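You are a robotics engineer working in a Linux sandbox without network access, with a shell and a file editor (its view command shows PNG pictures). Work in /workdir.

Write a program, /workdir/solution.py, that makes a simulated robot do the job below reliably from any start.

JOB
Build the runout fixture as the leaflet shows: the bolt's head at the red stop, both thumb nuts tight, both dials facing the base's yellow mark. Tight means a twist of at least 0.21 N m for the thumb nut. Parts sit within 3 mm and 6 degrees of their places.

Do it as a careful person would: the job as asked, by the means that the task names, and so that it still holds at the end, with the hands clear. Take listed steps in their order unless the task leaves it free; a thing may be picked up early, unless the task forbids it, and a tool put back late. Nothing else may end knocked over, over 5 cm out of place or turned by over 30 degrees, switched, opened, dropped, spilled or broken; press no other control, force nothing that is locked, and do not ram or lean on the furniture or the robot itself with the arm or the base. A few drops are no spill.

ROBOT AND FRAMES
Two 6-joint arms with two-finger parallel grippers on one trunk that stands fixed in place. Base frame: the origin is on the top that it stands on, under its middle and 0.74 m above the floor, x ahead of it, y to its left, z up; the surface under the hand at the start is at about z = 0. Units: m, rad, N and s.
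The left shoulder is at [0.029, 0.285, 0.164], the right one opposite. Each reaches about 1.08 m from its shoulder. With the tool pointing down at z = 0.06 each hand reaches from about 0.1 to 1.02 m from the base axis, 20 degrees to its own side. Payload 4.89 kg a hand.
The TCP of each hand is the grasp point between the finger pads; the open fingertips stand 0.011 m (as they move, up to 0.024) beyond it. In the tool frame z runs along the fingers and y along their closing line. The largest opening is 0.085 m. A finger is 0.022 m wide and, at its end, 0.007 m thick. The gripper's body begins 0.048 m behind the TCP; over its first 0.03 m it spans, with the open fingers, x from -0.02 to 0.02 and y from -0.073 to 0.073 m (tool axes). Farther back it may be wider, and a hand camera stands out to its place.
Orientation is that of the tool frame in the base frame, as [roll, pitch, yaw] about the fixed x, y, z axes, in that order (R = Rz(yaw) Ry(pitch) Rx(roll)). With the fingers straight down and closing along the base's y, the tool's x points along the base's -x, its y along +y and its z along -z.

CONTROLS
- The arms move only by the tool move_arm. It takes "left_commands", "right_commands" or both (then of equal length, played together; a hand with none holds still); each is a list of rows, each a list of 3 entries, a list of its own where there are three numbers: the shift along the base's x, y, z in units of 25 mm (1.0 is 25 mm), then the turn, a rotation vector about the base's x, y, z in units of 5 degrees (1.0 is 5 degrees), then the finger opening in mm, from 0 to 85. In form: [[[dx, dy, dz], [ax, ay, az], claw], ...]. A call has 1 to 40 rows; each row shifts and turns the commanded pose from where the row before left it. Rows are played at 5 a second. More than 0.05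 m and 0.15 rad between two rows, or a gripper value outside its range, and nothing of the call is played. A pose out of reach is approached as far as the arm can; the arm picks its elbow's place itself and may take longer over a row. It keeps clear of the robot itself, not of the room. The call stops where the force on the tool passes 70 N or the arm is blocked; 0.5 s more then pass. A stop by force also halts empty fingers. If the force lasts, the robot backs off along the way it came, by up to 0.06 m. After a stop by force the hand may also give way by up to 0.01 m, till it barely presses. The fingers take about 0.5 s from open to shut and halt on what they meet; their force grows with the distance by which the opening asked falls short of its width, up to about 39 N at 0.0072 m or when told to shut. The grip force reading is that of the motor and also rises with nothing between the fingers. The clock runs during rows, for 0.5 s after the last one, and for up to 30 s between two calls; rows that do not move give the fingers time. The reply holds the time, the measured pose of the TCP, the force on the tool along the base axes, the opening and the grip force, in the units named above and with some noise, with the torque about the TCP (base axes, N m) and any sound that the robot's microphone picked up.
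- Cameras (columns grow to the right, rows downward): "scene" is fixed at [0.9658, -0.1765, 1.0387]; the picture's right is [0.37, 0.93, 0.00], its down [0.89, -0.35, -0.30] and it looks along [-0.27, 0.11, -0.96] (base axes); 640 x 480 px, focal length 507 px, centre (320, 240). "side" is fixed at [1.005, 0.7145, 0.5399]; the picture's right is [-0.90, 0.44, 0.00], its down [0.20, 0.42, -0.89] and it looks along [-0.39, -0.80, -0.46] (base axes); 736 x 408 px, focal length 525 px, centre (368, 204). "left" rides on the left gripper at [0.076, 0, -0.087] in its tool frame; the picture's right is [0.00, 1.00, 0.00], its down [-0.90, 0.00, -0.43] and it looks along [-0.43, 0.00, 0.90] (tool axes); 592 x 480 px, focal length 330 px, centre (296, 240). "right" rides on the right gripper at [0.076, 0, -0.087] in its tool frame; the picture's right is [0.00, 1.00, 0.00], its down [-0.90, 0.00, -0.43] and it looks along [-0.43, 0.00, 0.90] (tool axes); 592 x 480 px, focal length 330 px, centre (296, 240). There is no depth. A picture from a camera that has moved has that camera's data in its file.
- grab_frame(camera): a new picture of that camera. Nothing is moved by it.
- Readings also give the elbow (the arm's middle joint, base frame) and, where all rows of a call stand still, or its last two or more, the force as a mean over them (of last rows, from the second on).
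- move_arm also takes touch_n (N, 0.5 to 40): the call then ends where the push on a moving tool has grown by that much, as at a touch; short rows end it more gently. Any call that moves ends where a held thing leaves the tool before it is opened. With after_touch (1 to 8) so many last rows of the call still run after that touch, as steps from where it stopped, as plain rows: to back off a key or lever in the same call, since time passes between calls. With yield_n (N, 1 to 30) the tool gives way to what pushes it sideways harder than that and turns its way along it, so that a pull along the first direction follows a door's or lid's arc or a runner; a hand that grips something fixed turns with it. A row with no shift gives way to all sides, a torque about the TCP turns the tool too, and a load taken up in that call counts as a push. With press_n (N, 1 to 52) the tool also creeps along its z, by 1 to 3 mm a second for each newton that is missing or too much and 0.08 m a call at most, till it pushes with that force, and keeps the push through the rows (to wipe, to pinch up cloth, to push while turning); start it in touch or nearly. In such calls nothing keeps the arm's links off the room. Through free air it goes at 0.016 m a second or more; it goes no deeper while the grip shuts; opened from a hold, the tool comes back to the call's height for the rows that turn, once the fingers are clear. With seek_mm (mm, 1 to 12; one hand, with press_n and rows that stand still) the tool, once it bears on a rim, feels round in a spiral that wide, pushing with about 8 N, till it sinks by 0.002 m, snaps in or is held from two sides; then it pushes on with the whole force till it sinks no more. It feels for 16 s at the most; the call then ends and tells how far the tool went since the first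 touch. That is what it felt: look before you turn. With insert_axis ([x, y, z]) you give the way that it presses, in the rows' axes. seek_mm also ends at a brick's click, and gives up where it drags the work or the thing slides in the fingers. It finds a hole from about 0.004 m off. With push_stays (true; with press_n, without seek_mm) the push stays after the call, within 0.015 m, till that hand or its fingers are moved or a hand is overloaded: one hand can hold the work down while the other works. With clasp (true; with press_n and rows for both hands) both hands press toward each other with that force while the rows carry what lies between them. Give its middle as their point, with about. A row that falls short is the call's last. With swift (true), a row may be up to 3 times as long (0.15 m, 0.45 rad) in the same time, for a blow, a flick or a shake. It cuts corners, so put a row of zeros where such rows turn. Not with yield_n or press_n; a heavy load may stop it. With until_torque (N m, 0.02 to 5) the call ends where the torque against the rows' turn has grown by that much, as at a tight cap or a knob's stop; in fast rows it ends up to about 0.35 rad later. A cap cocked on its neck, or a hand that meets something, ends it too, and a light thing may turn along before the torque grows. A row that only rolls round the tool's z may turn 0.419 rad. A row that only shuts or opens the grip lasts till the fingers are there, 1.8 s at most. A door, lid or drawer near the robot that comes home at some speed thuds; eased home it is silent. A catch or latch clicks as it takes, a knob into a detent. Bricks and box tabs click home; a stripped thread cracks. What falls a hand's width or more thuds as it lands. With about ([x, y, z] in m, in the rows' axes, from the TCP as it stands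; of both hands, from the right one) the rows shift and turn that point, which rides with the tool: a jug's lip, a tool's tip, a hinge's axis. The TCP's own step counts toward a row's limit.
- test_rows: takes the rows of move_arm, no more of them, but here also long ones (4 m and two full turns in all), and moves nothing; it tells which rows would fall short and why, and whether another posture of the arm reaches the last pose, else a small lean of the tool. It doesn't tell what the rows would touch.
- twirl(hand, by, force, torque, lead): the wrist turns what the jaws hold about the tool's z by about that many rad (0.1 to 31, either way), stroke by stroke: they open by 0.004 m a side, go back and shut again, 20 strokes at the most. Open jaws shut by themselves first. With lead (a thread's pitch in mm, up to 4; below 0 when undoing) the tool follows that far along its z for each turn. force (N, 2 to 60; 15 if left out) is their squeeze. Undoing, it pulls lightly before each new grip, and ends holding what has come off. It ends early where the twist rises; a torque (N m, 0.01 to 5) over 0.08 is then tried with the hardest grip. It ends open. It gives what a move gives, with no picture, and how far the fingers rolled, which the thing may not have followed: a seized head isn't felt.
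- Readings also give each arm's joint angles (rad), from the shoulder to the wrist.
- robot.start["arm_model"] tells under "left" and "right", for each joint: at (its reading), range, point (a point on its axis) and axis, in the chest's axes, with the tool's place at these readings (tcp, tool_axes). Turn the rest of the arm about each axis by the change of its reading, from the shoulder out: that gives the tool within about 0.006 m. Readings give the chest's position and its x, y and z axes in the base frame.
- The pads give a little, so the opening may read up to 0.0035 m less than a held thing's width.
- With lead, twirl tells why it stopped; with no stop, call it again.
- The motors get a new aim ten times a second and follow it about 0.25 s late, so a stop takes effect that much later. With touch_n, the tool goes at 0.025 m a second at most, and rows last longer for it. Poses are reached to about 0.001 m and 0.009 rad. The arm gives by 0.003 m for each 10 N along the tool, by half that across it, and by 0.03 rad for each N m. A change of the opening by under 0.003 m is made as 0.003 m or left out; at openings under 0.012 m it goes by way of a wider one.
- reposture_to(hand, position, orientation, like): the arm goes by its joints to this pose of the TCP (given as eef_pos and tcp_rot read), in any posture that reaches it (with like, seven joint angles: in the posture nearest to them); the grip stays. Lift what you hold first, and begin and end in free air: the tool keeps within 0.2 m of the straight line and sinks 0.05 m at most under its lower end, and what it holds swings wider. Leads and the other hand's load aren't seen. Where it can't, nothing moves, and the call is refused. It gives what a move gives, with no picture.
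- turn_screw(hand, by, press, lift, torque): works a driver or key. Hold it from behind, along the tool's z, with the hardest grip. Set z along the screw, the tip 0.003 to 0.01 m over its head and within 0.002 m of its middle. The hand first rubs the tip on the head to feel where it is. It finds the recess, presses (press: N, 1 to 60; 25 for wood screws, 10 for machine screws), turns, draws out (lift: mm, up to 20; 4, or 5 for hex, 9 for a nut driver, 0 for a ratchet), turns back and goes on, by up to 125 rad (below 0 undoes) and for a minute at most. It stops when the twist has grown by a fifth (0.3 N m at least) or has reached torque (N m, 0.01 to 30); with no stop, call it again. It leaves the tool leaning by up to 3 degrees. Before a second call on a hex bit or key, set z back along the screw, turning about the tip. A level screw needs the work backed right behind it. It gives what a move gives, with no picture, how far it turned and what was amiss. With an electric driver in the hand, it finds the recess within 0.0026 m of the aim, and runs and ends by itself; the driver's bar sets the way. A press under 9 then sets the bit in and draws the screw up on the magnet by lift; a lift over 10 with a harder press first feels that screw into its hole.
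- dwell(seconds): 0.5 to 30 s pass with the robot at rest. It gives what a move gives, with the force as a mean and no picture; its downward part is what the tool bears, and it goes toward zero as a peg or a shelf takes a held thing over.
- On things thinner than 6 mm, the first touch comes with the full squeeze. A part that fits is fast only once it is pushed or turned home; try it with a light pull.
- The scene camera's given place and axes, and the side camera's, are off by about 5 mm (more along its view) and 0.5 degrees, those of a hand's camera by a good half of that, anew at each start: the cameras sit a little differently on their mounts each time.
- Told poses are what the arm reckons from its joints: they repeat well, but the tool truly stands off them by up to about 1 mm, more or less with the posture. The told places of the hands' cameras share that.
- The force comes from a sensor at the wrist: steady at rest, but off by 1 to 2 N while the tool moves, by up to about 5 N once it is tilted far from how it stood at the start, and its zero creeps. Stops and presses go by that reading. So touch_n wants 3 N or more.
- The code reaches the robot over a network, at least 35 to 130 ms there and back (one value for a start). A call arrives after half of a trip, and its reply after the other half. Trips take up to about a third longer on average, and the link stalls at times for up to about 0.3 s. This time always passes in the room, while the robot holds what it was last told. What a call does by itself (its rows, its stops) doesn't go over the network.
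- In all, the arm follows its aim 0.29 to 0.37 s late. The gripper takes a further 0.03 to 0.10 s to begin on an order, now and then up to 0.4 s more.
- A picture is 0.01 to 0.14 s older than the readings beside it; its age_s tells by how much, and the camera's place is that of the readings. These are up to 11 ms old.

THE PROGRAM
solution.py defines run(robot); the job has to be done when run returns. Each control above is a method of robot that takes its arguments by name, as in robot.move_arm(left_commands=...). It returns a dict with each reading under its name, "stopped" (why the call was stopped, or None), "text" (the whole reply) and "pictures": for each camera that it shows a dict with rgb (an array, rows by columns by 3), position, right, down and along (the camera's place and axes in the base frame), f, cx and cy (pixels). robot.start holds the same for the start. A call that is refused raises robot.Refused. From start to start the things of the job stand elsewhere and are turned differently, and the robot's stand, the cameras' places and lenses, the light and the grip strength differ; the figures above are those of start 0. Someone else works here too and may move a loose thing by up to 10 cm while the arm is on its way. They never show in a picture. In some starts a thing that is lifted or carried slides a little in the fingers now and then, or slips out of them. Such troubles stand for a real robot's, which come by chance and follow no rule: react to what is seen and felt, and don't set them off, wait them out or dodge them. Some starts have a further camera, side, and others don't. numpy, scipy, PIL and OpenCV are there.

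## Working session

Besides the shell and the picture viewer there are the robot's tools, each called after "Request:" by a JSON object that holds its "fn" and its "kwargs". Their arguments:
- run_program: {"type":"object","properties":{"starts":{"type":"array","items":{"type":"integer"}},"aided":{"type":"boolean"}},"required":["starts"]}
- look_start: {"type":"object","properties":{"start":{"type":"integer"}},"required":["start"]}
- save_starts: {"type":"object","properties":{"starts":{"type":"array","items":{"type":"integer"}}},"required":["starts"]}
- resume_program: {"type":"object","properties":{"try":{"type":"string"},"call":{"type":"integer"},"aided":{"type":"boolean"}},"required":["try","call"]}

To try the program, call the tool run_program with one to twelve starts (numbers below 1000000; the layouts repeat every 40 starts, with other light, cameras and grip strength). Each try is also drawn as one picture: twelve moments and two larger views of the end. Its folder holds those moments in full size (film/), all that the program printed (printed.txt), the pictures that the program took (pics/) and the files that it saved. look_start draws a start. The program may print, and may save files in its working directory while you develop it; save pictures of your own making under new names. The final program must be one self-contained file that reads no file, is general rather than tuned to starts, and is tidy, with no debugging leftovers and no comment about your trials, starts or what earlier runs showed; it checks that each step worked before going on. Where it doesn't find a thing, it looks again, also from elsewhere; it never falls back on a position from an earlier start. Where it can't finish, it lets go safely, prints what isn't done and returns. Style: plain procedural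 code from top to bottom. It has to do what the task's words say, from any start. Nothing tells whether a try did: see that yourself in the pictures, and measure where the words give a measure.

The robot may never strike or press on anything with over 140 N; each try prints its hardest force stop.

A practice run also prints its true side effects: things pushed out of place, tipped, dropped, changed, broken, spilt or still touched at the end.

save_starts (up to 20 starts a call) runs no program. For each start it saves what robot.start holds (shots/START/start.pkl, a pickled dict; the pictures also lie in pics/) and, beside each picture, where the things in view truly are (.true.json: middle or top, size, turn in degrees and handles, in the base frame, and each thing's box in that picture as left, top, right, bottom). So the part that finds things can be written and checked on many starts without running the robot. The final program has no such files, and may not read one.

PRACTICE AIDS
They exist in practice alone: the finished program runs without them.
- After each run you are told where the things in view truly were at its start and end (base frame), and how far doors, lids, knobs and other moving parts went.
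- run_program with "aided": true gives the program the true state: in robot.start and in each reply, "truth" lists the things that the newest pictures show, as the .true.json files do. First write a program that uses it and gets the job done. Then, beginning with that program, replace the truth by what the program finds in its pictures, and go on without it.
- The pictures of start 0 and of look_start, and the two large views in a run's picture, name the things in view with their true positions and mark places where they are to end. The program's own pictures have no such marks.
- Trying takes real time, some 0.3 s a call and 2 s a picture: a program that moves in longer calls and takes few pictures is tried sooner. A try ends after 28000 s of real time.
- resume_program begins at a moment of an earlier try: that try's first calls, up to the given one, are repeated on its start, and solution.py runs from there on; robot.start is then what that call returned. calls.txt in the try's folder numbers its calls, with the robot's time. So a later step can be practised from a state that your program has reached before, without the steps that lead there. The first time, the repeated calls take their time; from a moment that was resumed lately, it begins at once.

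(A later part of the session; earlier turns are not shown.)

```bash
cd /workdir; cat src/a_head.py src/b_geom.py src/c_parts.py src/d_see.py
```

```text
"""Builds the runout fixture: dowels, risers, vee blocks, stop, bolt, columns, bridge, washers, thumb nuts, dials.

Every part is a small solid model. The hand cameras find a part by fitting its edges in several pictures, a height map
of the bench decides how it can be gripped and carried, and every step is checked by feel and by sight.
Lengths are in metres, except in the tables of shapes, which are in millimetres.
"""
from functools import lru_cache
from types import SimpleNamespace as Record

import cv2
import numpy as np
from scipy.spatial import cKDTree
from scipy.spatial.transform import Rotation

MM = 0.001
EYE = np.eye(4)
X, Y, Z = np.eye(3)


class Trouble(Exception):
    """A step did not work and may be tried again."""


class Stuck(Exception):
    """The job cannot be finished."""


# ---------------------------------------------------------------- frames and solids

def frame(at=(0, 0, 0), turn=(0, 0, 0)):
    """A 4x4 pose from a position and a rotation vector."""
    pose = np.eye(4)
    pose[:3, :3] = Rotation.from_rotvec(turn).as_matrix()
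    pose[:3, 3] = at
    return pose


def shift(x, y, z):
    """A shift in millimetres."""
    return frame(np.array([x, y, z]) * MM)


def spin(axis, degrees):
    return frame(turn=np.radians(degrees) * np.asarray(axis, float))


def moved(pose, by=(0, 0, 0), turn=(0, 0, 0)):
    """The pose turned about its own origin and shifted, both along the outer axes."""
    result = frame(pose[:3, 3] + by, turn)
    result[:3, :3] = result[:3, :3] @ pose[:3, :3]
    return result


def gap(start, end):
    """The shift and the rotation vector that lead from one pose to another."""
    return end[:3, 3] - start[:3, 3], Rotation.from_matrix(end[:3, :3] @ start[:3, :3].T).as_rotvec()


def apply(pose, points):
    return points @ pose[:3, :3].T + pose[:3, 3]


def inverse(pose):
    return np.linalg.inv(pose)


def norm(vectors):
    return np.linalg.norm(vectors, axis=-1)


def unit(vectors):
    return vectors / (norm(vectors)[..., None] + 1e-12)


def degrees_between(a, b):
    return np.degrees(np.arccos(np.clip(unit(a) @ unit(b), -1, 1)))


def steps(low, high, most):
    return np.linspace(low, high, int(np.ceil((high - low) / most)) + 1)


def lattice(*axes):
    return np.stack(np.meshgrid(*axes, indexing="ij"), -1).reshape(-1, len(axes))


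def rectangle(length, width, x=0, y=0):
    return np.array([[1, -1], [1, 1], [-1, 1], [-1, -1]]) * [length / 2, width / 2] + [x, y]


def circle(diameter, x=0, y=0, sides=24):
    angle = np.arange(sides) * 2 * np.pi / sides
    return np.c_[np.cos(angle), np.sin(angle)] * diameter * 0.502 + [x, y]


def edge_samples(a, b, one, other, smooth, pitch):
    """Points along an edge; each row holds place, direction, the two face normals and whether it is rounded."""
    count = max(1, round(norm(b - a) / pitch))
    points = a + (np.arange(count)[:, None] + 0.5) / count * (b - a)
    return np.c_[points * MM, np.tile(np.r_[unit(b - a), one, other, smooth], (count, 1))]


def placed_edges(edges, place):
    turned = edges[:, 3:12].reshape(-1, 3) @ place[:3, :3].T
    return np.c_[apply(place, edges[:, :3]), turned.reshape(-1, 9), edges[:, 12]]


def prism(outline, low, high, place=EYE, pitch=2.5, skin=1.5):
    """A convex solid: an anticlockwise outline drawn along z. With many sides it counts as round."""
    outline = np.asarray(outline, float)
    foot, top = (np.c_[outline, np.full(len(outline), z)] for z in (low, high))
    sides = unit(np.cross(np.roll(foot, -1, 0) - foot, Z))
    edges, points = [], []
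    for i, side in enumerate(sides):
        j = (i + 1) % len(sides)
        edges += [edge_samples(foot[i], foot[j], side, -Z, 0, pitch), edge_samples(top[i], top[j], side, Z, 0, pitch),
                  edge_samples(foot[j], top[j], side, sides[j], len(sides) > 8, pitch)]
        length = norm(foot[j] - foot[i])
        wall = lattice(steps(0, length, skin), steps(0, high - low, skin))
        points.append(foot[i] + wall[:, :1] / length * (foot[j] - foot[i]) + wall[:, 1:] * Z)
    offsets = (sides * foot).sum(1)
    cap = lattice(*(steps(a, b, skin) for a, b in zip(outline.min(0), outline.max(0))), [low, high])
    points.append(cap[(cap @ sides.T <= offsets + 1e-6).all(1)])
    normals = np.vstack([sides, Z, -Z]) @ place[:3, :3].T
    return Record(normals=normals, offsets=np.r_[offsets, high, -low] * MM + normals @ place[:3, 3],
                  edges=placed_edges(np.vstack(edges), place), skin=apply(place, np.vstack(points) * MM),
                  corners=apply(place, np.vstack([foot, top]) * MM))


def block(xs, ys, zs, **options):
    return prism(rectangle(abs(xs[1] - xs[0]), abs(ys[1] - ys[0]), np.mean(xs), np.mean(ys)), *sorted(zs), **options)


def mark(outline, z, facing=1, place=EYE, pitch=2.5):
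    """The rim of a hole or a label on a flat face."""
    points = np.c_[outline, np.full(len(outline), z)]
    edges = [edge_samples(a, b, facing * Z, facing * Z, 0, pitch) for a, b in zip(points, np.roll(points, -1, 0))]
    return placed_edges(np.vstack(edges), place)


def depth_in(solid, points):
    return (solid.offsets - points @ solid.normals.T).min(-1)


def shape(solids, marks=()):
    """Solids joined into one model, without the edges that lie in the joints."""
    edges = list(marks)
    for solid in solids:
        own = solid.edges
        keep = np.ones(len(own), bool)
        for other in solids:
            if other is not solid:
                for side in (-1, 1):
                    keep &= depth_in(other, own[:, :3] + side * 0.2 * MM * unit(own[:, 6:9] - own[:, 9:12])) < 0
        edges.append(own[keep])
    skin = np.vstack([solid.skin for solid in solids])
    return Record(solids=solids, edges=np.vstack(edges), skin=skin, radius=norm(skin).max(),
                  corners=np.vstack([solid.corners for solid in solids]))


def screened(points, eye, solids):
    """Which of the points are hidden from the eye by one of the solids."""
    hidden = np.zeros(len(points), bool)
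    for solid in solids:
        near = solid.offsets - 0.25 * MM - points @ solid.normals.T
        far = solid.offsets - 0.25 * MM - solid.normals @ eye
        crossing = near / (near - far + 1e-12)
        enter = np.where(near < 0, np.where(far < 0, 2, crossing), 0).max(1)
        leave = np.where(far < 0, crossing, 1).min(1)
        hidden |= enter < leave
    return hidden


# ---------------------------------------------------------------- the kit

ALONG_X = spin(Y, 90) @ spin(Z, 90)
ALONG_Y = spin(X, -90)
MAT_TOP, BASE_TOP = 10, 30


def rod(diameter, low, high, x=0, y=0, place=EYE, **options):
    return prism(circle(diameter, x, y, 24 if diameter > 15 else 16), low, high, place, **options)


def holes(diameter, places, z, facing=1):
    return [mark(circle(diameter, x, y, 24 if diameter > 15 else 16), z, facing) for x, y in places]


def through_holes(diameter, places, half):
    return holes(diameter, places, half) + holes(diameter, places, -half, -1)


def ring(outer, inner, height):
    return shape([rod(outer, 0, height)], holes(inner, [(0, 0)], height))


PAIR = [(0, -20), (0, 20)]
BASE = shape([block((-45, 45), (-155, 155), (MAT_TOP, BASE_TOP))],
             holes(13.4, [(20, 62), (-20, 62), (20, -62), (-20, -62), (0, -100)], BASE_TOP)
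             + [mark(rectangle(21.6, 21.6, 0, y), BASE_TOP) for y in (-130, 130)])
DOWEL = shape([rod(12, -15.7, 15.7), rod(9.6, -17, 17)])
RISER = shape([block((-15, 15), (-32, 32), (-6, 6))], through_holes(13.7, PAIR, 6))
VEE = shape([prism([(0, -14), (32, -14), (32, 14), (14.5, 14), (0, -0.5)], -15, 15, ALONG_X),
             prism([(0, -14), (0, -0.5), (-14.5, 14), (-32, 14), (-32, -14)], -15, 15, ALONG_X)],
            holes(13.7, PAIR, -14, -1))
VEE.edges = VEE.edges[(abs(VEE.edges[:, 3]) < 0.9) | (abs(VEE.edges[:, 1]) > MM)]
VEE.edges[(abs(VEE.edges[:, 3]) > 0.9) & (abs(VEE.edges[:, 1]) < 20 * MM), 12] = 1
STOP = shape([rod(14, -20, 31.2), rod(12.4, -32, 32)])
BOLT = shape([rod(15.7, -75, 83.3, place=ALONG_Y), rod(12, 83.3, 85, place=ALONG_Y), rod(22, -85, -84.2, place=ALONG_Y),
              prism(circle(27.4, sides=6), -84.2, -75.6, ALONG_Y)])
COLUMN = shape([block((-10, 10), (-10, 10), (-55, 27)), rod(10, 27, 53.5), rod(8.4, 53.5, 55)])
BRIDGE = shape([block((-15, 15), (-145, 145), (-6, 6))],
               through_holes(11, [(0, -130), (0, 130)], 6) + through_holes(8.7, [(0, -33), (0, 33)], 6))
WASHER = shape([rod(26, -2, 2)], through_holes(11, [(0, 0)], 2))
NUT = shape([rod(28, -3, 8), rod(18, -8, -3)], through_holes(11.5, [(0, 0)], 8))
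DIAL = shape([rod(*step, place=ALONG_X) for step in ((49.7, -9, -8), (51.8, -8, 6), (53.8, 6, 8.8), (47.3, 8.8, 10.6))]
             + [rod(7, 25.5, 35), rod(11.6, -31, -25.5), rod(8, -48.7, -31), rod(4, -67, -48.7)])
STEM = Record(solids=DIAL.solids, radius=DIAL.radius, edges=DIAL.edges[norm(DIAL.edges[:, 1:3]) > 27.5 * MM])
POST = ring(22, 9, 40)
LEAN = spin(Y, -30)
LEAFLET = shape([block((-3, 0), (-213, 213), (0, 306), place=LEAN), block((-187, -5), (-213, 213), (0, 3), skin=3)]
                + [prism([(-5, 0), (-125, 208), (-180, 0)], y - 2, y + 2, spin(X, 90), skin=3) for y in (-130, 130)],
                [mark(rectangle(404, height, 0, 141), 0, 1, LEAN @ ALONG_X) for height in (266, 89)])
LEAFLET.edges = LEAFLET.edges[apply(inverse(LEAN), LEAFLET.edges[:, :3])[:, 0] > -MM]

# The mat and its holders, in the bench frame: the base's middle at table height, x toward its yellow mark.
MAT = (-73, 213), (-358, 358)
RINGS = [(x, -195) for x in (-5, 55, 115, 175)]
POSTS = [(-15, 225), (-15, 315)]
SOCKETS = [(100, 197), (170, 197)]
PEGS = [(100, 265), (170, 265)]
HOLDERS = ([(shape([block(*MAT, (0, MAT_TOP))]), EYE), (BASE, EYE)]
           + [(ring(22, 14, 10), shift(x, y, MAT_TOP)) for x, y in RINGS + [(-35, -262)]]
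           + [(POST, shift(x, y, MAT_TOP)) for x, y in POSTS]
           + [(shape([block((-16, 16), (-16, 16), (0, 14))]), shift(x, y, MAT_TOP)) for x, y in SOCKETS]
           + [(shape([rod(18, 0, 8), rod(9, 8, 12)]), shift(x, y, MAT_TOP)) for x, y in PEGS]
           + [(shape([block((-22, 22), (-6, 6), (0, 14))]), shift(105, y, MAT_TOP)) for y in (-87, 87)]
           + [(shape([block((-15, 15), (-6, 6), (0, 15))]), shift(175, y, MAT_TOP)) for y in (-48, 48)])


def hold(place, width, across, up, cost=0):
    """A place for the pads: they close along the place's y and should cover the patch in its x and z."""
    return Record(place=place, width=width, cost=cost, patch=apply(place, lattice(steps(*across, 2), [0], steps(*up, 1)) * MM))


def kind(model, count, sure, rests, fold, flips, holds, homes=()):
    """sure: the least score of a true fit. rests: the model's axes that point up when it lies still. fold: how many
    turns about z look alike (24: round). flips: whether it is the same upside down. homes: its places in holders."""
    turns = [spin(Z, 360 * k / fold) for k in range(fold)]
    return Record(model=model, count=count, sure=sure, rests=rests, round=fold == 24, turns=turns, holds=holds,
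                  homes=homes, alike=turns + [spin(Y, 180) @ turn for turn in turns if flips])


CROSS = spin(Z, 90)
KINDS = {
    "bridge": kind(BRIDGE, 1, 0.4, [Z], 2, True, [hold(CROSS, 30, (-11, 11), (-5, 6))], [shift(105, 0, 24)]),
    "bolt": kind(BOLT, 1, 0.3, [Z], 1, True, [hold(CROSS, 16, (-11, 11), (-6, 6))], [shift(175, 0, 26)]),
    "column": kind(COLUMN, 2, 0.3, [Z, X], 4, False, [hold(EYE, 20, (-10, 10), (3, 27))],
                   [shift(x, y, 65) for x, y in SOCKETS]),
    "stop": kind(STOP, 1, 0.35, [Z, X], 24, False, [hold(EYE, 14, (0, 0), (12, 32)), hold(ALONG_Y, 64, (-4, 4), (-4, 4), 2)],
                 [shift(-35, -262, 42)]),
    "washer": kind(WASHER, 2, 0.38, [Z], 24, True, [hold(EYE, 26, (0, 0), (-3.5, 2))], [shift(x, y, 20) for x, y in PEGS]),
    "dial": kind(DIAL, 2, 0.3, [X, -X], 1, False, [hold(shift(0.6, 0, 0) @ CROSS, 19, (-11, 11), (-4, 24), -1), hold(EYE, 8, (-5, 5), (-50, -36), 4)]
                 + [hold(spin(X, turn), 54, (-9, 9), (-2, 2), (turn / 50) ** 2) for turn in range(-45, 46, 15)],
                 [shift(x, y, 81) @ spin(Z, yaw) for x, y in POSTS for yaw in range(0, 180, 15)]),
    "riser": kind(RISER, 2, 0.4, [Z, X], 2, True, [hold(CROSS, 30, (-11, 11), (-3.5, 6)), hold(EYE, 64, (-11, 11), (-3.5, 6))]),
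    "vee": kind(VEE, 2, 0.33, [Z, X, -Z, Y], 2, False, [hold(CROSS, 30, (-11, 11), (-10, 0)), hold(EYE, 64, (-11, 11), (-6, 12))]),
    "nut": kind(NUT, 2, 0.36, [Z, X, -Z], 24, False, [hold(EYE, 28, (0, 0), (-3, 8))]),
    "dowel": kind(DOWEL, 4, 0.27, [Z, X], 24, True, [hold(EYE, 12, (0, 0), (1, 16)), hold(ALONG_Y, 34, (-4, 4), (-4, 4), 2)],
                  [shift(x, y, 27) for x, y in RINGS]),
}
LOOK_ALIKE = {"vee": [spin(Y, turn) for turn in (-20, 20, 90, 180, 270)],
              "nut": [spin(Y, 180), spin(Y, 180) @ shift(0, 0, -5)],
              "column": [shift(0, 0, z) @ spin(Y, turn) for z in (-28, 0, 28) for turn in (0, 180)],
              "dial": [spin(X, turn) for turn in range(6, 360, 6)] + [spin(a, turn) for a in (Y, Z) for turn in (-12, 12)]}

# The leaflet's steps in their order, each with the pose in which the part is to end.
STEPS = ([("dowel", shift(x, y, 35)) for y in (-62, 62) for x in (-20, 20)]
         + [("riser", shift(0, y, 36) @ CROSS) for y in (-62, 62)]
         + [("vee", shift(0, y, 56) @ CROSS) for y in (-62, 62)]
         + [("stop", shift(0, -100, 50)), ("bolt", shift(0, -7.7, 67))]
         + [("column", shift(0, y, 73)) for y in (-130, 130)]
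         + [("bridge", shift(0, 0, 106))]
         + [("washer", shift(0, y, 114)) for y in (-130, 130)]
         + [("nut", shift(0, y, 124)) for y in (-130, 130)]
         + [("dial", shift(0, y, 143)) for y in (-33, 33)])


# ---------------------------------------------------------------- fitting models to pictures

def make_view(picture, pose, blinds=()):
    """A picture with its camera pose, its colour slopes and the solids of the hand that block the sight."""
    image = cv2.GaussianBlur(picture["rgb"].astype(np.float32), (0, 0), 0.6)
    level = cv2.GaussianBlur(image.mean(2), (0, 0), 4)[..., None] + 25
    view = Record(rgb=picture["rgb"], pose=pose, f=picture["f"], centre=np.array([picture["cx"], picture["cy"]]) - 0.5,
                  slopes=[cv2.Sobel(image, -1, *order, scale=1 / 8) / level for order in ((1, 0), (0, 1))],
                  open=np.zeros(image.shape[:2], np.uint8))
    view.open[4:-4, 4:-4] = 1
    for outline in blinds:
        cv2.fillConvexPoly(view.open, cv2.convexHull(np.int32(view.f * outline + view.centre)), 0)
    return view


def project(view, points):
    local = (points - view.pose[:3, 3]) @ view.pose[:3, :3]
    return view.f * local[..., :2] / np.maximum(local[..., 2:], 0.01) + view.centre


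def pixel_values(image, pixels):
    column, row = np.moveaxis(np.rint(pixels).astype(int), -1, 0)
    return image[np.clip(row, 0, image.shape[0] - 1), np.clip(column, 0, image.shape[1] - 1)]


def visible_edges(view, model, pose, others=()):
    """The model's edge points that the camera can see, in the outer frame."""
    eye = apply(inverse(pose), view.pose[:3, 3])
    edges = model.edges
    ray = unit(eye - edges[:, :3])
    one, other = (ray * edges[:, 6:9]).sum(1), (ray * edges[:, 9:12]).sum(1)
    edges = edges[np.where(edges[:, 12] > 0, one * other < 0, np.maximum(one, other) > 0.05)]
    edges = placed_edges(edges[~screened(edges[:, :3], eye, model.solids)], pose)
    edges = edges[pixel_values(view.open, project(view, edges[:, :3])) > 0]
    for thing in others:
        back = inverse(thing.pose)
        edges = edges[~screened(apply(back, edges[:, :3]), apply(back, view.pose[:3, 3]), thing.model.solids)]
    return edges


def match_edges(view, edges, reach):
    """For each edge point: how its pixel moves across the edge per metre, how far off the nearest picture edge is,
    and how clear that is (0 to 1)."""
    points = edges[:, :3]
    pixels = project(view, points)
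    along = unit(project(view, points + 0.1 * MM * edges[:, 3:6]) - pixels)
    across = along[:, ::-1] * [1, -1]
    offsets = np.arange(-np.ceil(4 * reach) - 1, np.ceil(4 * reach) + 2) / 2
    probes = (pixels[:, None] + offsets[:, None] * across[:, None]).astype(np.float32)
    right, down = (cv2.remap(slope, probes, None, cv2.INTER_CUBIC) for slope in view.slopes)
    strength = (norm(right * across[:, None, :1] + down * across[:, None, 1:])
                - 0.8 * norm(right * along[:, None, :1] + down * along[:, None, 1:]))
    middle = np.maximum(strength[:, 1:-1], 0)
    peaks = (middle >= strength[:, :-2]) & (middle > strength[:, 2:])
    worth = peaks * middle / (middle + 0.08) * np.exp(-0.5 * (offsets[1:-1] / reach) ** 2)
    best = worth.argmax(1)
    a, b, c = (strength[np.arange(len(best)), best + k] for k in range(3))
    miss = offsets[best + 1] + 0.5 * np.clip(0.5 * (a - c) / (a - 2 * b + c - 1e-9), -1, 1)
    depth = (points - view.pose[:3, 3]) @ view.pose[:3, 2]
    pull = np.c_[view.f * across, -(across * (pixels - view.centre)).sum(1)] / depth[:, None]
    return pull @ view.pose[:3, :3].T, miss, worth.max(1)


def robust_step(rows, misses, worth, reach, stiffness):
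    """The least-squares step that explains the misses, with far-off matches counting little."""
    step = np.zeros(rows.shape[1])
    for _ in range(4):
        weighted = rows.T * worth / (1 + (2 * (misses - rows @ step) / reach) ** 2)
        step = np.linalg.solve(weighted @ rows + np.diag(stiffness), weighted @ misses)
    return step


def fit(model, pose, views, others=(), reaches=(4, 3, 2, 1.5, 1, 1), freedom=np.eye(6)):
    """Moves the model onto the pictures' edges, along the given mixtures of shift and turn.
    Returns the pose and a score from 0 to 1."""
    score = 0
    for reach in reaches:
        matches = []
        for view in views:
            edges = visible_edges(view, model, pose, others)
            if len(edges):
                pull, miss, worth = match_edges(view, edges, reach)
                matches.append(np.c_[pull, np.cross(edges[:, :3] - pose[:3, 3], pull), miss, worth])
        if not matches:
            return pose, 0
        matches = np.vstack(matches)
        stiffness = freedom ** 2 @ np.repeat([1, model.radius ** 2], 3) / (1.5 * MM) ** 2
        step = robust_step(matches[:, :6] @ freedom.T, matches[:, 6], matches[:, 7], reach, stiffness) @ freedom
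        pose = moved(pose, step[:3], step[3:])
        score = matches[:, 7].sum() / (len(matches) + 10)
    return pose, score


def snapshot(view, model, pose, others):
    """A model made of the edges that this picture shows clearly, just where it shows them."""
    edges = visible_edges(view, model, pose, others)
    if len(edges):
        pull, miss, worth = match_edges(view, edges, 2)
        edges[:, :3] += pull * (miss / (pull ** 2).sum(1))[:, None]
        edges[:, 6:] = np.r_[-view.pose[:3, 2], -view.pose[:3, 2], 0]
        edges = edges[worth > 0.25]
    return Record(edges=placed_edges(edges, inverse(pose)), solids=[], radius=model.radius)


def calibrate(views, tools, mount, base):
    """Fits the camera's place on the hand and the base's place, given the tool poses of views of the base."""
    for reach in (10, 8, 6, 4, 3, 2, 1.5, 1, 1):
        matches = []
        for view, tool in zip(views, tools):
            view.pose = tool @ mount
            edges = visible_edges(view, BASE, base)
            edges = edges[edges[:, 2] > base[2, 3] + (BASE_TOP - 0.5) * MM]
            pull, miss, worth = match_edges(view, edges, reach)
            camera = [-part @ tool[:3, :3] for part in (pull, np.cross(edges[:, :3] - view.pose[:3, 3], pull))]
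            matches.append(np.c_[np.hstack(camera), pull, np.cross(edges[:, :3] - base[:3, 3], pull)[:, 2], miss, worth])
        matches = np.vstack(matches)
        step = robust_step(matches[:, :10], matches[:, 10], matches[:, 11], reach, np.full(10, 1e3))
        mount, base = moved(mount, step[:3], step[3:6]), moved(base, step[6:9], step[9] * Z)
    return mount, base, matches[:, 11].mean()


# ---------------------------------------------------------------- searching for models

CELL = 2.5 * MM
BINS = 8


def edge_pixels(view, known):
    """Rays through the picture's edge points that the known things do not explain, rays through points a little
    farther along those edges, and their clearness."""
    explained = 1 - view.open
    for other in known:
        column, row = np.rint(project(view, visible_edges(view, other.model, other.pose)[:, :3])).astype(int).T
        explained[row, column] = 1
        if other.model is LEAFLET:
            cv2.fillConvexPoly(explained, cv2.convexHull(np.int32(project(view, apply(other.pose, LEAFLET.corners)))), 1)
    explained = cv2.dilate(explained, np.ones((5, 5), np.uint8))
    right, down = view.slopes
    xx, xy, yy = (cv2.GaussianBlur((a * b).sum(2), (0, 0), 0.7) for a, b in ((right, right), (right, down), (down, down)))
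    strength = np.hypot(xx - yy, 2 * xy) ** 0.5
    row, column = np.nonzero((strength > 0.025) & (explained == 0))
    angle = np.arctan2(2 * xy[row, column], (xx - yy)[row, column]) / 2
    pixels, across, strength_here = np.c_[column, row], np.c_[np.cos(angle), np.sin(angle)], strength[row, column]
    ridge = strength_here >= np.maximum(pixel_values(strength, pixels + across), pixel_values(strength, pixels - across))
    rays = [np.c_[(p[ridge] - view.centre) / view.f, np.ones(ridge.sum())] @ view.pose[:3, :3].T
            for p in (pixels, pixels + across[:, ::-1] * [1, -1])]
    return rays[0], rays[1], (strength_here / (strength_here + 0.08))[ridge]


def direction_bin(vectors):
    return np.arctan2(vectors[:, 1], vectors[:, 0]) / np.pi * BINS


def edge_volume(views, low, high, top, known=()):
    """For each height, direction and place: how well the pictures agree on a level edge there (0 to 255)."""
    size = np.ceil((high - low) / CELL).astype(int)
    cells = lattice(*map(np.arange, size)) * CELL + low
    rays = [edge_pixels(view, known) for view in views]
    volume = np.zeros((int(top / CELL) + 1, BINS, *size), np.uint8)
    for layer in range(len(volume)):
        total, seen = np.zeros((*size, BINS), np.float32), np.full(len(cells), 0.5, np.float32)
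        for view, (first, second, worth) in zip(views, rays):
            eye = view.pose[:3, 3]
            here, ahead = (eye[:2] + (layer * CELL - eye[2]) * ray[:, :2] / ray[:, 2:] for ray in (first, second))
            index = np.rint((here - low) / CELL).astype(int)
            inside = ((index >= 0) & (index < size)).all(1) & (first[:, 2] < 0)
            direction = np.floor(direction_bin(ahead - here)[inside]).astype(int)
            votes = np.zeros_like(total)
            for turn in (0, 1):
                np.maximum.at(votes, (*index[inside].T, (direction + turn) % BINS), worth[inside])
            total += votes + cv2.dilate(votes, np.ones((3, 3), np.uint8))
            seen += pixel_values(view.open, project(view, np.c_[cells, np.full(len(cells), layer * CELL)]))
        volume[layer] = np.moveaxis(total * 127 / seen.reshape(*size, 1), 2, 0)
    return volume


def template(model, pose):
    """The volume's cells, from the model's middle, where its edges show from above."""
    edges = placed_edges(model.edges, pose)
    one, other = edges[:, 8], edges[:, 11]
    edges = edges[np.where(edges[:, 12] > 0, one * other < 0, np.maximum(one, other) > 0.3) & (abs(edges[:, 5]) < 0.75)]
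    back = inverse(pose)
    edges = edges[~screened(apply(back, edges[:, :3]), apply(back, Z), model.solids)]
    edges = edges[::len(edges) // 60 + 1]
    return np.rint([edges[:, 2] / CELL, direction_bin(edges[:, 3:5]), *edges[:, :2].T / CELL]).astype(int)


def search(model, attitudes, volume, low, count):
    """The best places for the model in any of the attitudes (poses that fix its turn and height)."""
    rim = int(model.radius / CELL) + 2
    size = volume.shape[2:]
    windows = np.lib.stride_tricks.sliding_window_view(np.pad(volume, [(0, 0), (0, 0), (rim, rim), (rim, rim)]), size, (2, 3))
    best, choice = np.zeros(size, np.float32), np.zeros(size, int)
    for number, attitude in enumerate(attitudes):
        layer, direction, x, y = template(model, attitude)
        keep = layer < len(volume)
        score = windows[layer[keep], direction[keep] % BINS, x[keep] + rim, y[keep] + rim].sum(0, np.uint16)
        score = score * np.float32(1 / (keep.sum() + 4))
        choice[score > best] = number
        np.maximum(best, score, out=best)
    peaks = np.argwhere(best == cv2.dilate(best, np.ones((5, 5), np.uint8)))
    peaks = peaks[np.argsort(-best[tuple(peaks.T)])[:count]]
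    return [moved(attitudes[choice[tuple(peak)]], np.r_[low + peak * CELL, 0]) for peak in peaks]
```

```bash
cd /workdir; cat src/e_find.py src/f_room.py
```

```text
# ---------------------------------------------------------------- telling what lies where

FLAT = np.eye(6)[[0, 1, 5]]
UNDER_MAT = block(*MAT, (-100, MAT_TOP), pitch=999, skin=999)
NUDGES = [nudge for axis in (X, Y, Z, -X, -Y, -Z) for nudge in (frame(3 * MM * axis), spin(axis, 8), spin(axis, 24))]
TABLE_LOW, TABLE_HIGH = np.array([-0.26, -0.52]), np.array([0.30, 0.52])


def thing(name, model, pose, state):
    """state: fixed (not a part), loose, held, or set (in its final place)."""
    return Record(name=name, model=model, pose=pose, state=state, tight=False)


def near(things, point, reach, but=None):
    return [t for t in things if t is not but and t.state != "held" and norm(t.pose[:3, 3] - point) < reach + t.model.radius]


def views_of(views, point, most=7):
    showing = [view for view in views if pixel_values(view.open, project(view, point))]
    return sorted(showing, key=lambda view: norm(view.pose[:3, 3] - point))[:most]


def turn_between(start, end):
    axis = np.cross(start, end)
    return np.radians(degrees_between(start, end)) * (unit(axis) if norm(axis) > 1e-6 else Y)


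def resting(model, pose, floor):
    """The pose moved up or down till the model's lowest point is at the floor's height."""
    return moved(pose, (floor * MM - apply(pose, model.corners)[:, 2].min()) * Z)


def attitudes(sort, rest, tilts, floors):
    """The ways in which a part can lie on floors of these heights with that axis up, level or leaning."""
    poses = []
    for tilt in tilts if sort.model.radius < 0.08 else (0,):
        ways = 1 if not tilt else 2 if sort.round else round(0.4 * tilt)
        for way in range(ways):
            lean = spin(Y, tilt) @ spin(Z, 360 * way / ways) @ frame(turn=turn_between(rest, Z))
            step = 360 if sort.round and lean[2, 2] ** 2 > 0.99 else min(15, 0.4 / sort.model.radius)
            poses += [resting(sort.model, spin(Z, yaw) @ lean, floor) for yaw in np.arange(0, 360, step) for floor in floors]
    return poses


def levelled(sort, pose):
    """The nearest pose in which the part sits in a holder or lies flat, or None."""
    for home in sort.homes:
        if norm(home[:3, 3] - pose[:3, 3]) < 4 * MM and abs(pose[2, 2]) > 0.95:
            pose = moved(pose, turn=turn_between(pose[:3, 2], np.sign(pose[2, 2]) * Z))
            return moved(pose, (home[2, 3] - pose[2, 3]) * Z)
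    ups = [pose[:3, :3] @ turn[:3, :3] @ rest for rest in sort.rests for turn in sort.alike]
    if sort.round and len(sort.rests) > 1:
        ups.append(unit(Z - pose[2, 2] * pose[:3, 2]))
    up = max(ups, key=lambda axis: axis[2])
    pose = moved(pose, turn=turn_between(up, Z))
    flat = min((resting(sort.model, pose, floor) for floor in (0, MAT_TOP, BASE_TOP)), key=lambda p: abs(p[2, 3] - pose[2, 3]))
    return flat if degrees_between(up, Z) < 20 and abs(flat[2, 3] - pose[2, 3]) < 3 * MM else None


def dial_side(pose, views):
    """Above zero where the views say that the dial's printed face is where the pose has it, below zero where not."""
    votes = 0
    disc = np.vstack([circle(diameter, sides=60) for diameter in range(4, 44, 2)]) * MM
    for view in views:
        facing = unit(view.pose[:3, 3] - pose[:3, 3]) @ pose[:3, 0]
        pixels = project(view, apply(pose, np.c_[np.full(len(disc), np.sign(facing) * 9.5 * MM), disc]))
        if abs(facing) > 0.4 and pixel_values(view.open, pixels).mean() > 0.9:
            colours = pixel_values(cv2.GaussianBlur(view.rgb, (0, 0), 0.8), pixels).astype(float)
            red = (colours[:, 0] - colours[:, 1]) / (colours.mean(1) + 25)
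            needle = np.clip((np.percentile(red, 99.5) - np.median(red)) / 0.035 - 1, -1, 2)
            votes += facing * (needle + np.clip((np.median(colours) - 170) / 100, -0.7, 0.7))
    return votes


def sunk(model, pose):
    """How deep the model reaches into the table or the mat."""
    corners = apply(pose, model.corners)
    return max(-corners[:, 2].min(), depth_in(UNDER_MAT, corners).max())


def may_lean(model, pose, others):
    """Whether the model is at the mat's edge or touches one of the other things."""
    points = apply(pose, model.skin[::5])
    inland = depth_in(UNDER_MAT, points * [1, 1, 0] - 0.05 * Z)
    return (inland.min() < 2 * MM and inland.max() > -2 * MM
            or any(depth_in(solid, apply(inverse(t.pose), points)).max() > -2.5 * MM for t in others for solid in t.model.solids))


def best_fit(model, guesses, views, others=(), **options):
    return max((fit(model, guess, views, others, **options) for guess in guesses), key=lambda found: found[1])


def fit_part(name, pose, views, things, thorough=False):
    """Fits a part near a guess. Poses that reach into the table or the mat count less, and a level pose is taken
    where it explains the pictures about as well as a leaning one."""
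    sort, nudges = KINDS[name], NUDGES if thorough else []
    views = views_of(views, pose[:3, 3])
    others = [t for t in near(things, pose[:3, 3], sort.model.radius + 0.04) if t.model is not HOLDERS[0][0]]

    def best(guesses, **options):
        fits = [fit(sort.model, guess, views, others, **options) for guess in guesses]
        return max(((p, s - np.clip(30 * (sunk(sort.model, p) - MM), 0, 0.15)) for p, s in fits), key=lambda found: found[1])

    pose, score = best([pose], reaches=(6,) * thorough + (4, 3, 2, 1.5, 1, 1))
    for _ in range(4 if thorough else 2 * (name in LOOK_ALIKE and score > sort.sure - 0.1)):
        rivals = sorted((pose @ other for other in LOOK_ALIKE.get(name, ())), key=lambda p: -fit(sort.model, p, views, (), (2,))[1])
        rival, rival_score = best(rivals[:5] + [pose @ nudge for nudge in nudges])
        if rival_score < score + 0.003:
            break
        pose, score = rival, rival_score
    if name == "dial" and dial_side(pose, views) < 0:
        pose, score = best([pose @ spin(Z, 180) @ nudge for nudge in [EYE] + nudges])
    flat = levelled(sort, pose)
    if flat is not None:
        flat, flat_score = best([shift(*by, 0) @ flat for by in lattice(*[(-1.5, 0, 1.5) if thorough else (0,)] * 2)], freedom=FLAT)
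        if flat_score > score - (0.05 if may_lean(sort.model, pose, others) else 0.12):
            pose, score = flat, max(score, flat_score)
    if sort.round and abs(pose[2, 2]) < 0.9999:
        level = unit(np.cross(Z, pose[:3, 2]))
        pose[:3, :2] = np.c_[np.cross(level, pose[:3, 2]), level]
    return pose, score


def is_started(pose, seat):
    """Whether a part at this pose is in line with a seat and in it, though perhaps not all the way."""
    by = gap(seat, pose)[0]
    return norm(by[:2]) < 3 * MM and -3 * MM < by[2] < 10.5 * MM


def overlaps(name, pose, things):
    """Whether a part at this pose would reach into the table or into a known thing, its own seat aside."""
    sort = KINDS[name]
    points = apply(pose, sort.model.skin[::7])
    seats = [*sort.homes, *(goal for step, goal in STEPS if step == name)]
    seated = any(is_started(pose, seat) for seat in seats)
    inside = points[:, 2] < -3 * MM
    for other in near(things, pose[:3, 3], sort.model.radius):
        if other.state == "loose" or other.name == name or not seated:
            local = apply(inverse(other.pose), points)
            for solid in other.model.solids:
                inside |= depth_in(solid, local) > (-MM if other.model is LEAFLET else 1.5 * MM)
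            if other.state != "fixed" and norm(other.pose[:3, 3] - pose[:3, 3]) < 8 * MM:
                return True
    return inside.mean() > 0.04


def others_than(job, part):
    return [t for t in job.things if t is not part]


def forget(job, part, why):
    """Strikes a part off the map, so that it is looked for again, and believed less readily at the same spot."""
    job.things = others_than(job, part)
    job.doubted.append(part)
    job.searches = [(part.pose[:3, 3], 60), (None, 0.03), (part.pose[:3, 3], 15)]
    return Trouble(f"the {part.name} {why}")


def missing(job, name):
    return KINDS[name].count - sum(t.name == name for t in job.things)


def accept(job, guesses, views, surer):
    """Adds the guesses that fit best as loose parts, while parts of their kind are missing."""
    fits = [(name, *fit_part(name, pose, views, job.things)) for name, pose in guesses if not overlaps(name, pose, job.things)]
    doubts = [KINDS[name].sure - score + 0.03 * sum(t.name == name and norm(gap(t.pose, pose)[0]) < 8 * MM for t in job.doubted)
              for name, pose, score in fits]
    for (name, pose, _), doubt in sorted(zip(fits, doubts), key=lambda pair: pair[1]):
        if doubt < -surer and missing(job, name) and not overlaps(name, pose, job.things):
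            note("found", name, pose, pose, KINDS[name].sure - doubt)  # dev
            job.things.append(thing(name, KINDS[name].model, pose, "loose"))


def identify(job, views, low=TABLE_LOW, high=TABLE_HIGH, floors=(0, MAT_TOP)):
    """Looks in the views for the parts whose place is not known: in their holders and places first, then anywhere."""
    begun = STEPS[:sum(t.state == "set" for t in job.things) + 2]
    likely = [(name, home) for name, sort in KINDS.items() for home in sort.homes] + begun
    accept(job, [(name, pose) for name, pose in likely if missing(job, name)], views, 0.08)
    for tilts, surer in ((0,), 0.08), ((0, 15, 30, 45), 0):
        wanted = [name for name in KINDS if missing(job, name)]
        if wanted:
            volume = edge_volume(views, low, high, 0.06 + max(floors) * MM, [t for t in job.things if t.state != "held"])
            accept(job, [(name, pose) for name in wanted for rest in KINDS[name].rests for pose in
                         search(KINDS[name].model, attitudes(KINDS[name], rest, tilts, floors), volume, low, 16)], views, surer)


def find_base(view):
    low, high = np.array([0.25, -0.4]), np.array([0.75, 0.4])
    volume = edge_volume([view], low, high, 0.035)
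    guesses = search(BASE, [spin(Z, yaw) for yaw in range(-30, 31, 2)], volume, low, 5)
    return best_fit(BASE, guesses, [view], freedom=FLAT)


def find_leaflet(view):
    low, high = np.array([-0.32, -0.45]), np.array([-0.05, 0.45])
    guesses = search(LEAFLET, [spin(Z, yaw) for yaw in range(-20, 21)], edge_volume([view], low, high, 0.27), low, 6)
    pose, _ = best_fit(LEAFLET, guesses, [view], freedom=FLAT)
    return best_fit(LEAFLET, [pose @ shift(0, y, 0) for y in range(-30, 31, 6)], [view], freedom=FLAT)


def find_clutter(views):
    """Points that fill the big, brightly coloured things beside the mat, such as cloths."""
    xs, ys, zs = steps(-0.45, 0.3, 0.01), steps(-0.8, 0.8, 0.01), steps(0.01, 0.14, 0.01)
    points = lattice(xs, ys, zs)
    border = lattice(steps(-0.05, 0.2, 0.01), [-0.38, 0.38], [0])
    colours = [cv2.cvtColor(cv2.medianBlur(view.rgb, 7), cv2.COLOR_RGB2HSV).astype(int) for view in views]
    wood = np.median(np.concatenate([pixel_values(hsv, project(view, border))[pixel_values(view.open, project(view, border)) > 0, 0]
                                     for view, hsv in zip(views, colours)]))
    votes, seen = np.zeros((2, len(points)))
    for view, hsv in zip(views, colours):
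        vivid = (abs((hsv[..., 0] - wood + 90) % 180 - 90) > 5) & (hsv[..., 1] > 85)
        pixels = project(view, points)
        seen += pixel_values(view.open, pixels)
        votes += pixel_values(view.open * vivid, pixels)
    full = (votes >= np.maximum(2, 0.7 * seen)) & (abs(points[:, 1]) > MAT[1][1] * MM - 0.05)
    full = np.logical_and.accumulate(full.reshape(len(xs), len(ys), len(zs)), 2)
    full &= cv2.morphologyEx(np.uint8(full[..., 0]), cv2.MORPH_OPEN, np.ones((5, 5), np.uint8))[..., None] > 0
    return points[full.ravel()]


# ---------------------------------------------------------------- room for the hand and the arm

MAP_LOW, MAP_SIZE = np.array([-0.5, -0.85]), (950, 1700)
MARGINS = (12, 6, 3, 1)


def map_cells(points):
    index = np.clip(np.rint((points[:, :2] - MAP_LOW) / MM).astype(int), 0, np.array(MAP_SIZE) - 1)
    return index[:, 0], index[:, 1]


def room_map(job, *without):
    """The height of the bench at each millimetre, with the things on it widened by each of the margins,
    and points on all that stands high enough to meet an arm."""
    heights, tall = np.zeros(MAP_SIZE, np.float32), [job.clutter, -Z]
    np.maximum.at(heights, map_cells(job.clutter), job.clutter[:, 2])
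    heights = cv2.dilate(heights, np.ones((11, 11), np.uint8))
    for other in job.things:
        if other.state != "held" and not any(other is t for t in without):
            points = apply(other.pose, other.model.skin)
            np.maximum.at(heights, map_cells(points), points[:, 2].astype(np.float32))
            tall.append(points[points[:, 2] > 0.03][::11])
    wide = {m: cv2.dilate(heights, cv2.getStructuringElement(cv2.MORPH_ELLIPSE if m > 1 else cv2.MORPH_RECT, (2 * m + 1,) * 2))
            for m in MARGINS}
    return Record(heights=wide, tall=cKDTree(np.vstack(tall)), shunned=job.shunned, known={})


def headroom(room, points, margin):
    """How far the points could sink before one of them touches."""
    return (points[:, 2] - room.heights[margin][map_cells(points)]).min()


def failures(room, arm, pose):
    """How often something has gone wrong with this hand at, above or below about this pose."""
    gaps = [gap(pose, other) for name, other in room.shunned if name == arm.name]
    return sum(norm(by[:2]) < 0.02 and norm(turn) < 0.35 for by, turn in gaps)


def fingertip(width):
    """How far the fingertips stand beyond the TCP at this opening, in millimetres."""
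    return np.sqrt(57.5 ** 2 - (width / 2 - 5.5) ** 2) - 33


@lru_cache(None)
def fingers(opening, shut):
    """The solids that the fingers sweep between two openings (mm), in the tool frame."""
    inner, outer, tip, root = shut / 2, opening / 2, fingertip(shut), fingertip(opening)
    link = [(inner + 1, tip - 38), (7, -85), (70, -92), (max(68, outer + 32), -62), (outer + 32, tip - 45), (outer + 14, tip - 38)]
    return [solid for side in (EYE, spin(Z, 180)) for solid in (
        block((-11, 11), (inner, outer + 7), (root - 37.5, tip), place=side, skin=2.5, pitch=99),
        block((-9, 9), (inner, outer + 14), (root - 42, tip - 6), place=side, skin=3.5, pitch=99),
        prism(cv2.convexHull(np.float32(link))[:, 0], -19, 19, side @ ALONG_X, skin=5, pitch=99))]


PALM = np.vstack([solid.skin for solid in (
    prism([(22, -48), (-22, -48), (-42, -82), (42, -82)], -20, 20, ALONG_X, skin=5), rod(78, -190, -85, skin=8),
    block((-53, -30), (-14, 14), (-122, -80), skin=5), block((35, 100), (-17, 17), (-120, -78), skin=5))])


@lru_cache(None)
def hand_points(opening, shut):
    return np.vstack([PALM] + [solid.skin for solid in fingers(opening, shut)])


def joint_frames(arm, angles):
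    """How each joint has moved the rest of the arm, in the bench frame."""
    frames = [inverse(arm.bench) @ arm.chest]
    for point, axis, turn in zip(arm.points, arm.axes, angles - arm.zero):
        step = frame(turn=axis * turn)
        step[:3, 3] = point - step[:3, :3] @ point
        frames.append(frames[-1] @ step)
    return np.array(frames[1:])


def joint_lines(arm, frames):
    return (np.einsum("nij,nj->ni", frames[:, :3, :3], arm.points) + frames[:, :3, 3],
            np.einsum("nij,nj->ni", frames[:, :3, :3], arm.axes))


def solve(arm, pose):
    """The joint angles for a tool pose in the arm's usual posture, or None."""
    angles = arm.zero.copy()
    for _ in range(30):
        frames = joint_frames(arm, angles)
        tool = frames[-1] @ arm.tool
        error = np.concatenate(gap(tool, pose))
        points, axes = joint_lines(arm, frames)
        if norm(error) < 2e-3:
            angles[-1] = (angles[-1] + np.pi) % (2 * np.pi) - np.pi
            inside = (angles > arm.ranges[:, 0] + 0.1) & (angles < arm.ranges[:, 1] - 0.1)
            return angles if (inside | (norm(axes) == 0)).all() else None
        if abs(error[3:] @ axes[-1]) > 0.5:
            angles[-1] += error[3:] @ axes[-1]
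            continue
        slopes = np.c_[np.cross(axes, tool[:3, 3] - points), axes]
        step = slopes @ np.linalg.solve(slopes.T @ slopes + 1e-4 * np.eye(6), error)
        angles[:-1] = np.clip(angles + step / max(1, abs(step).max() / 0.4), *arm.ranges.T)[:-1]
        angles[-1] += step[-1] / max(1, abs(step).max() / 0.4)
    return None


def arm_clearance(arm, room, angles):
    """The least distance from the arm's links to the table and the things on it."""
    points, axes = joint_lines(arm, joint_frames(arm, angles))
    elbow = points[3] + (points[1] - points[3]) @ axes[1] * axes[1]
    wrist = points[6] + (points[5] - points[6]) @ axes[6] * axes[6]
    shoulder = points[1] + 0.03 * unit(points[1] - points[0])
    links = [(shoulder, shoulder, 0.065), (points[1], elbow, 0.05), (elbow, points[3], 0.06), (points[3], points[4], 0.045),
             (points[4], points[5], 0.048), (points[5], wrist, 0.048)]
    centres = np.vstack([np.linspace(a, b, 20) for a, b, _ in links])
    return (np.minimum(room.tall.query(centres)[0], centres[:, 2] - 0.03) - np.repeat([link[2] for link in links], 20)).min()
```

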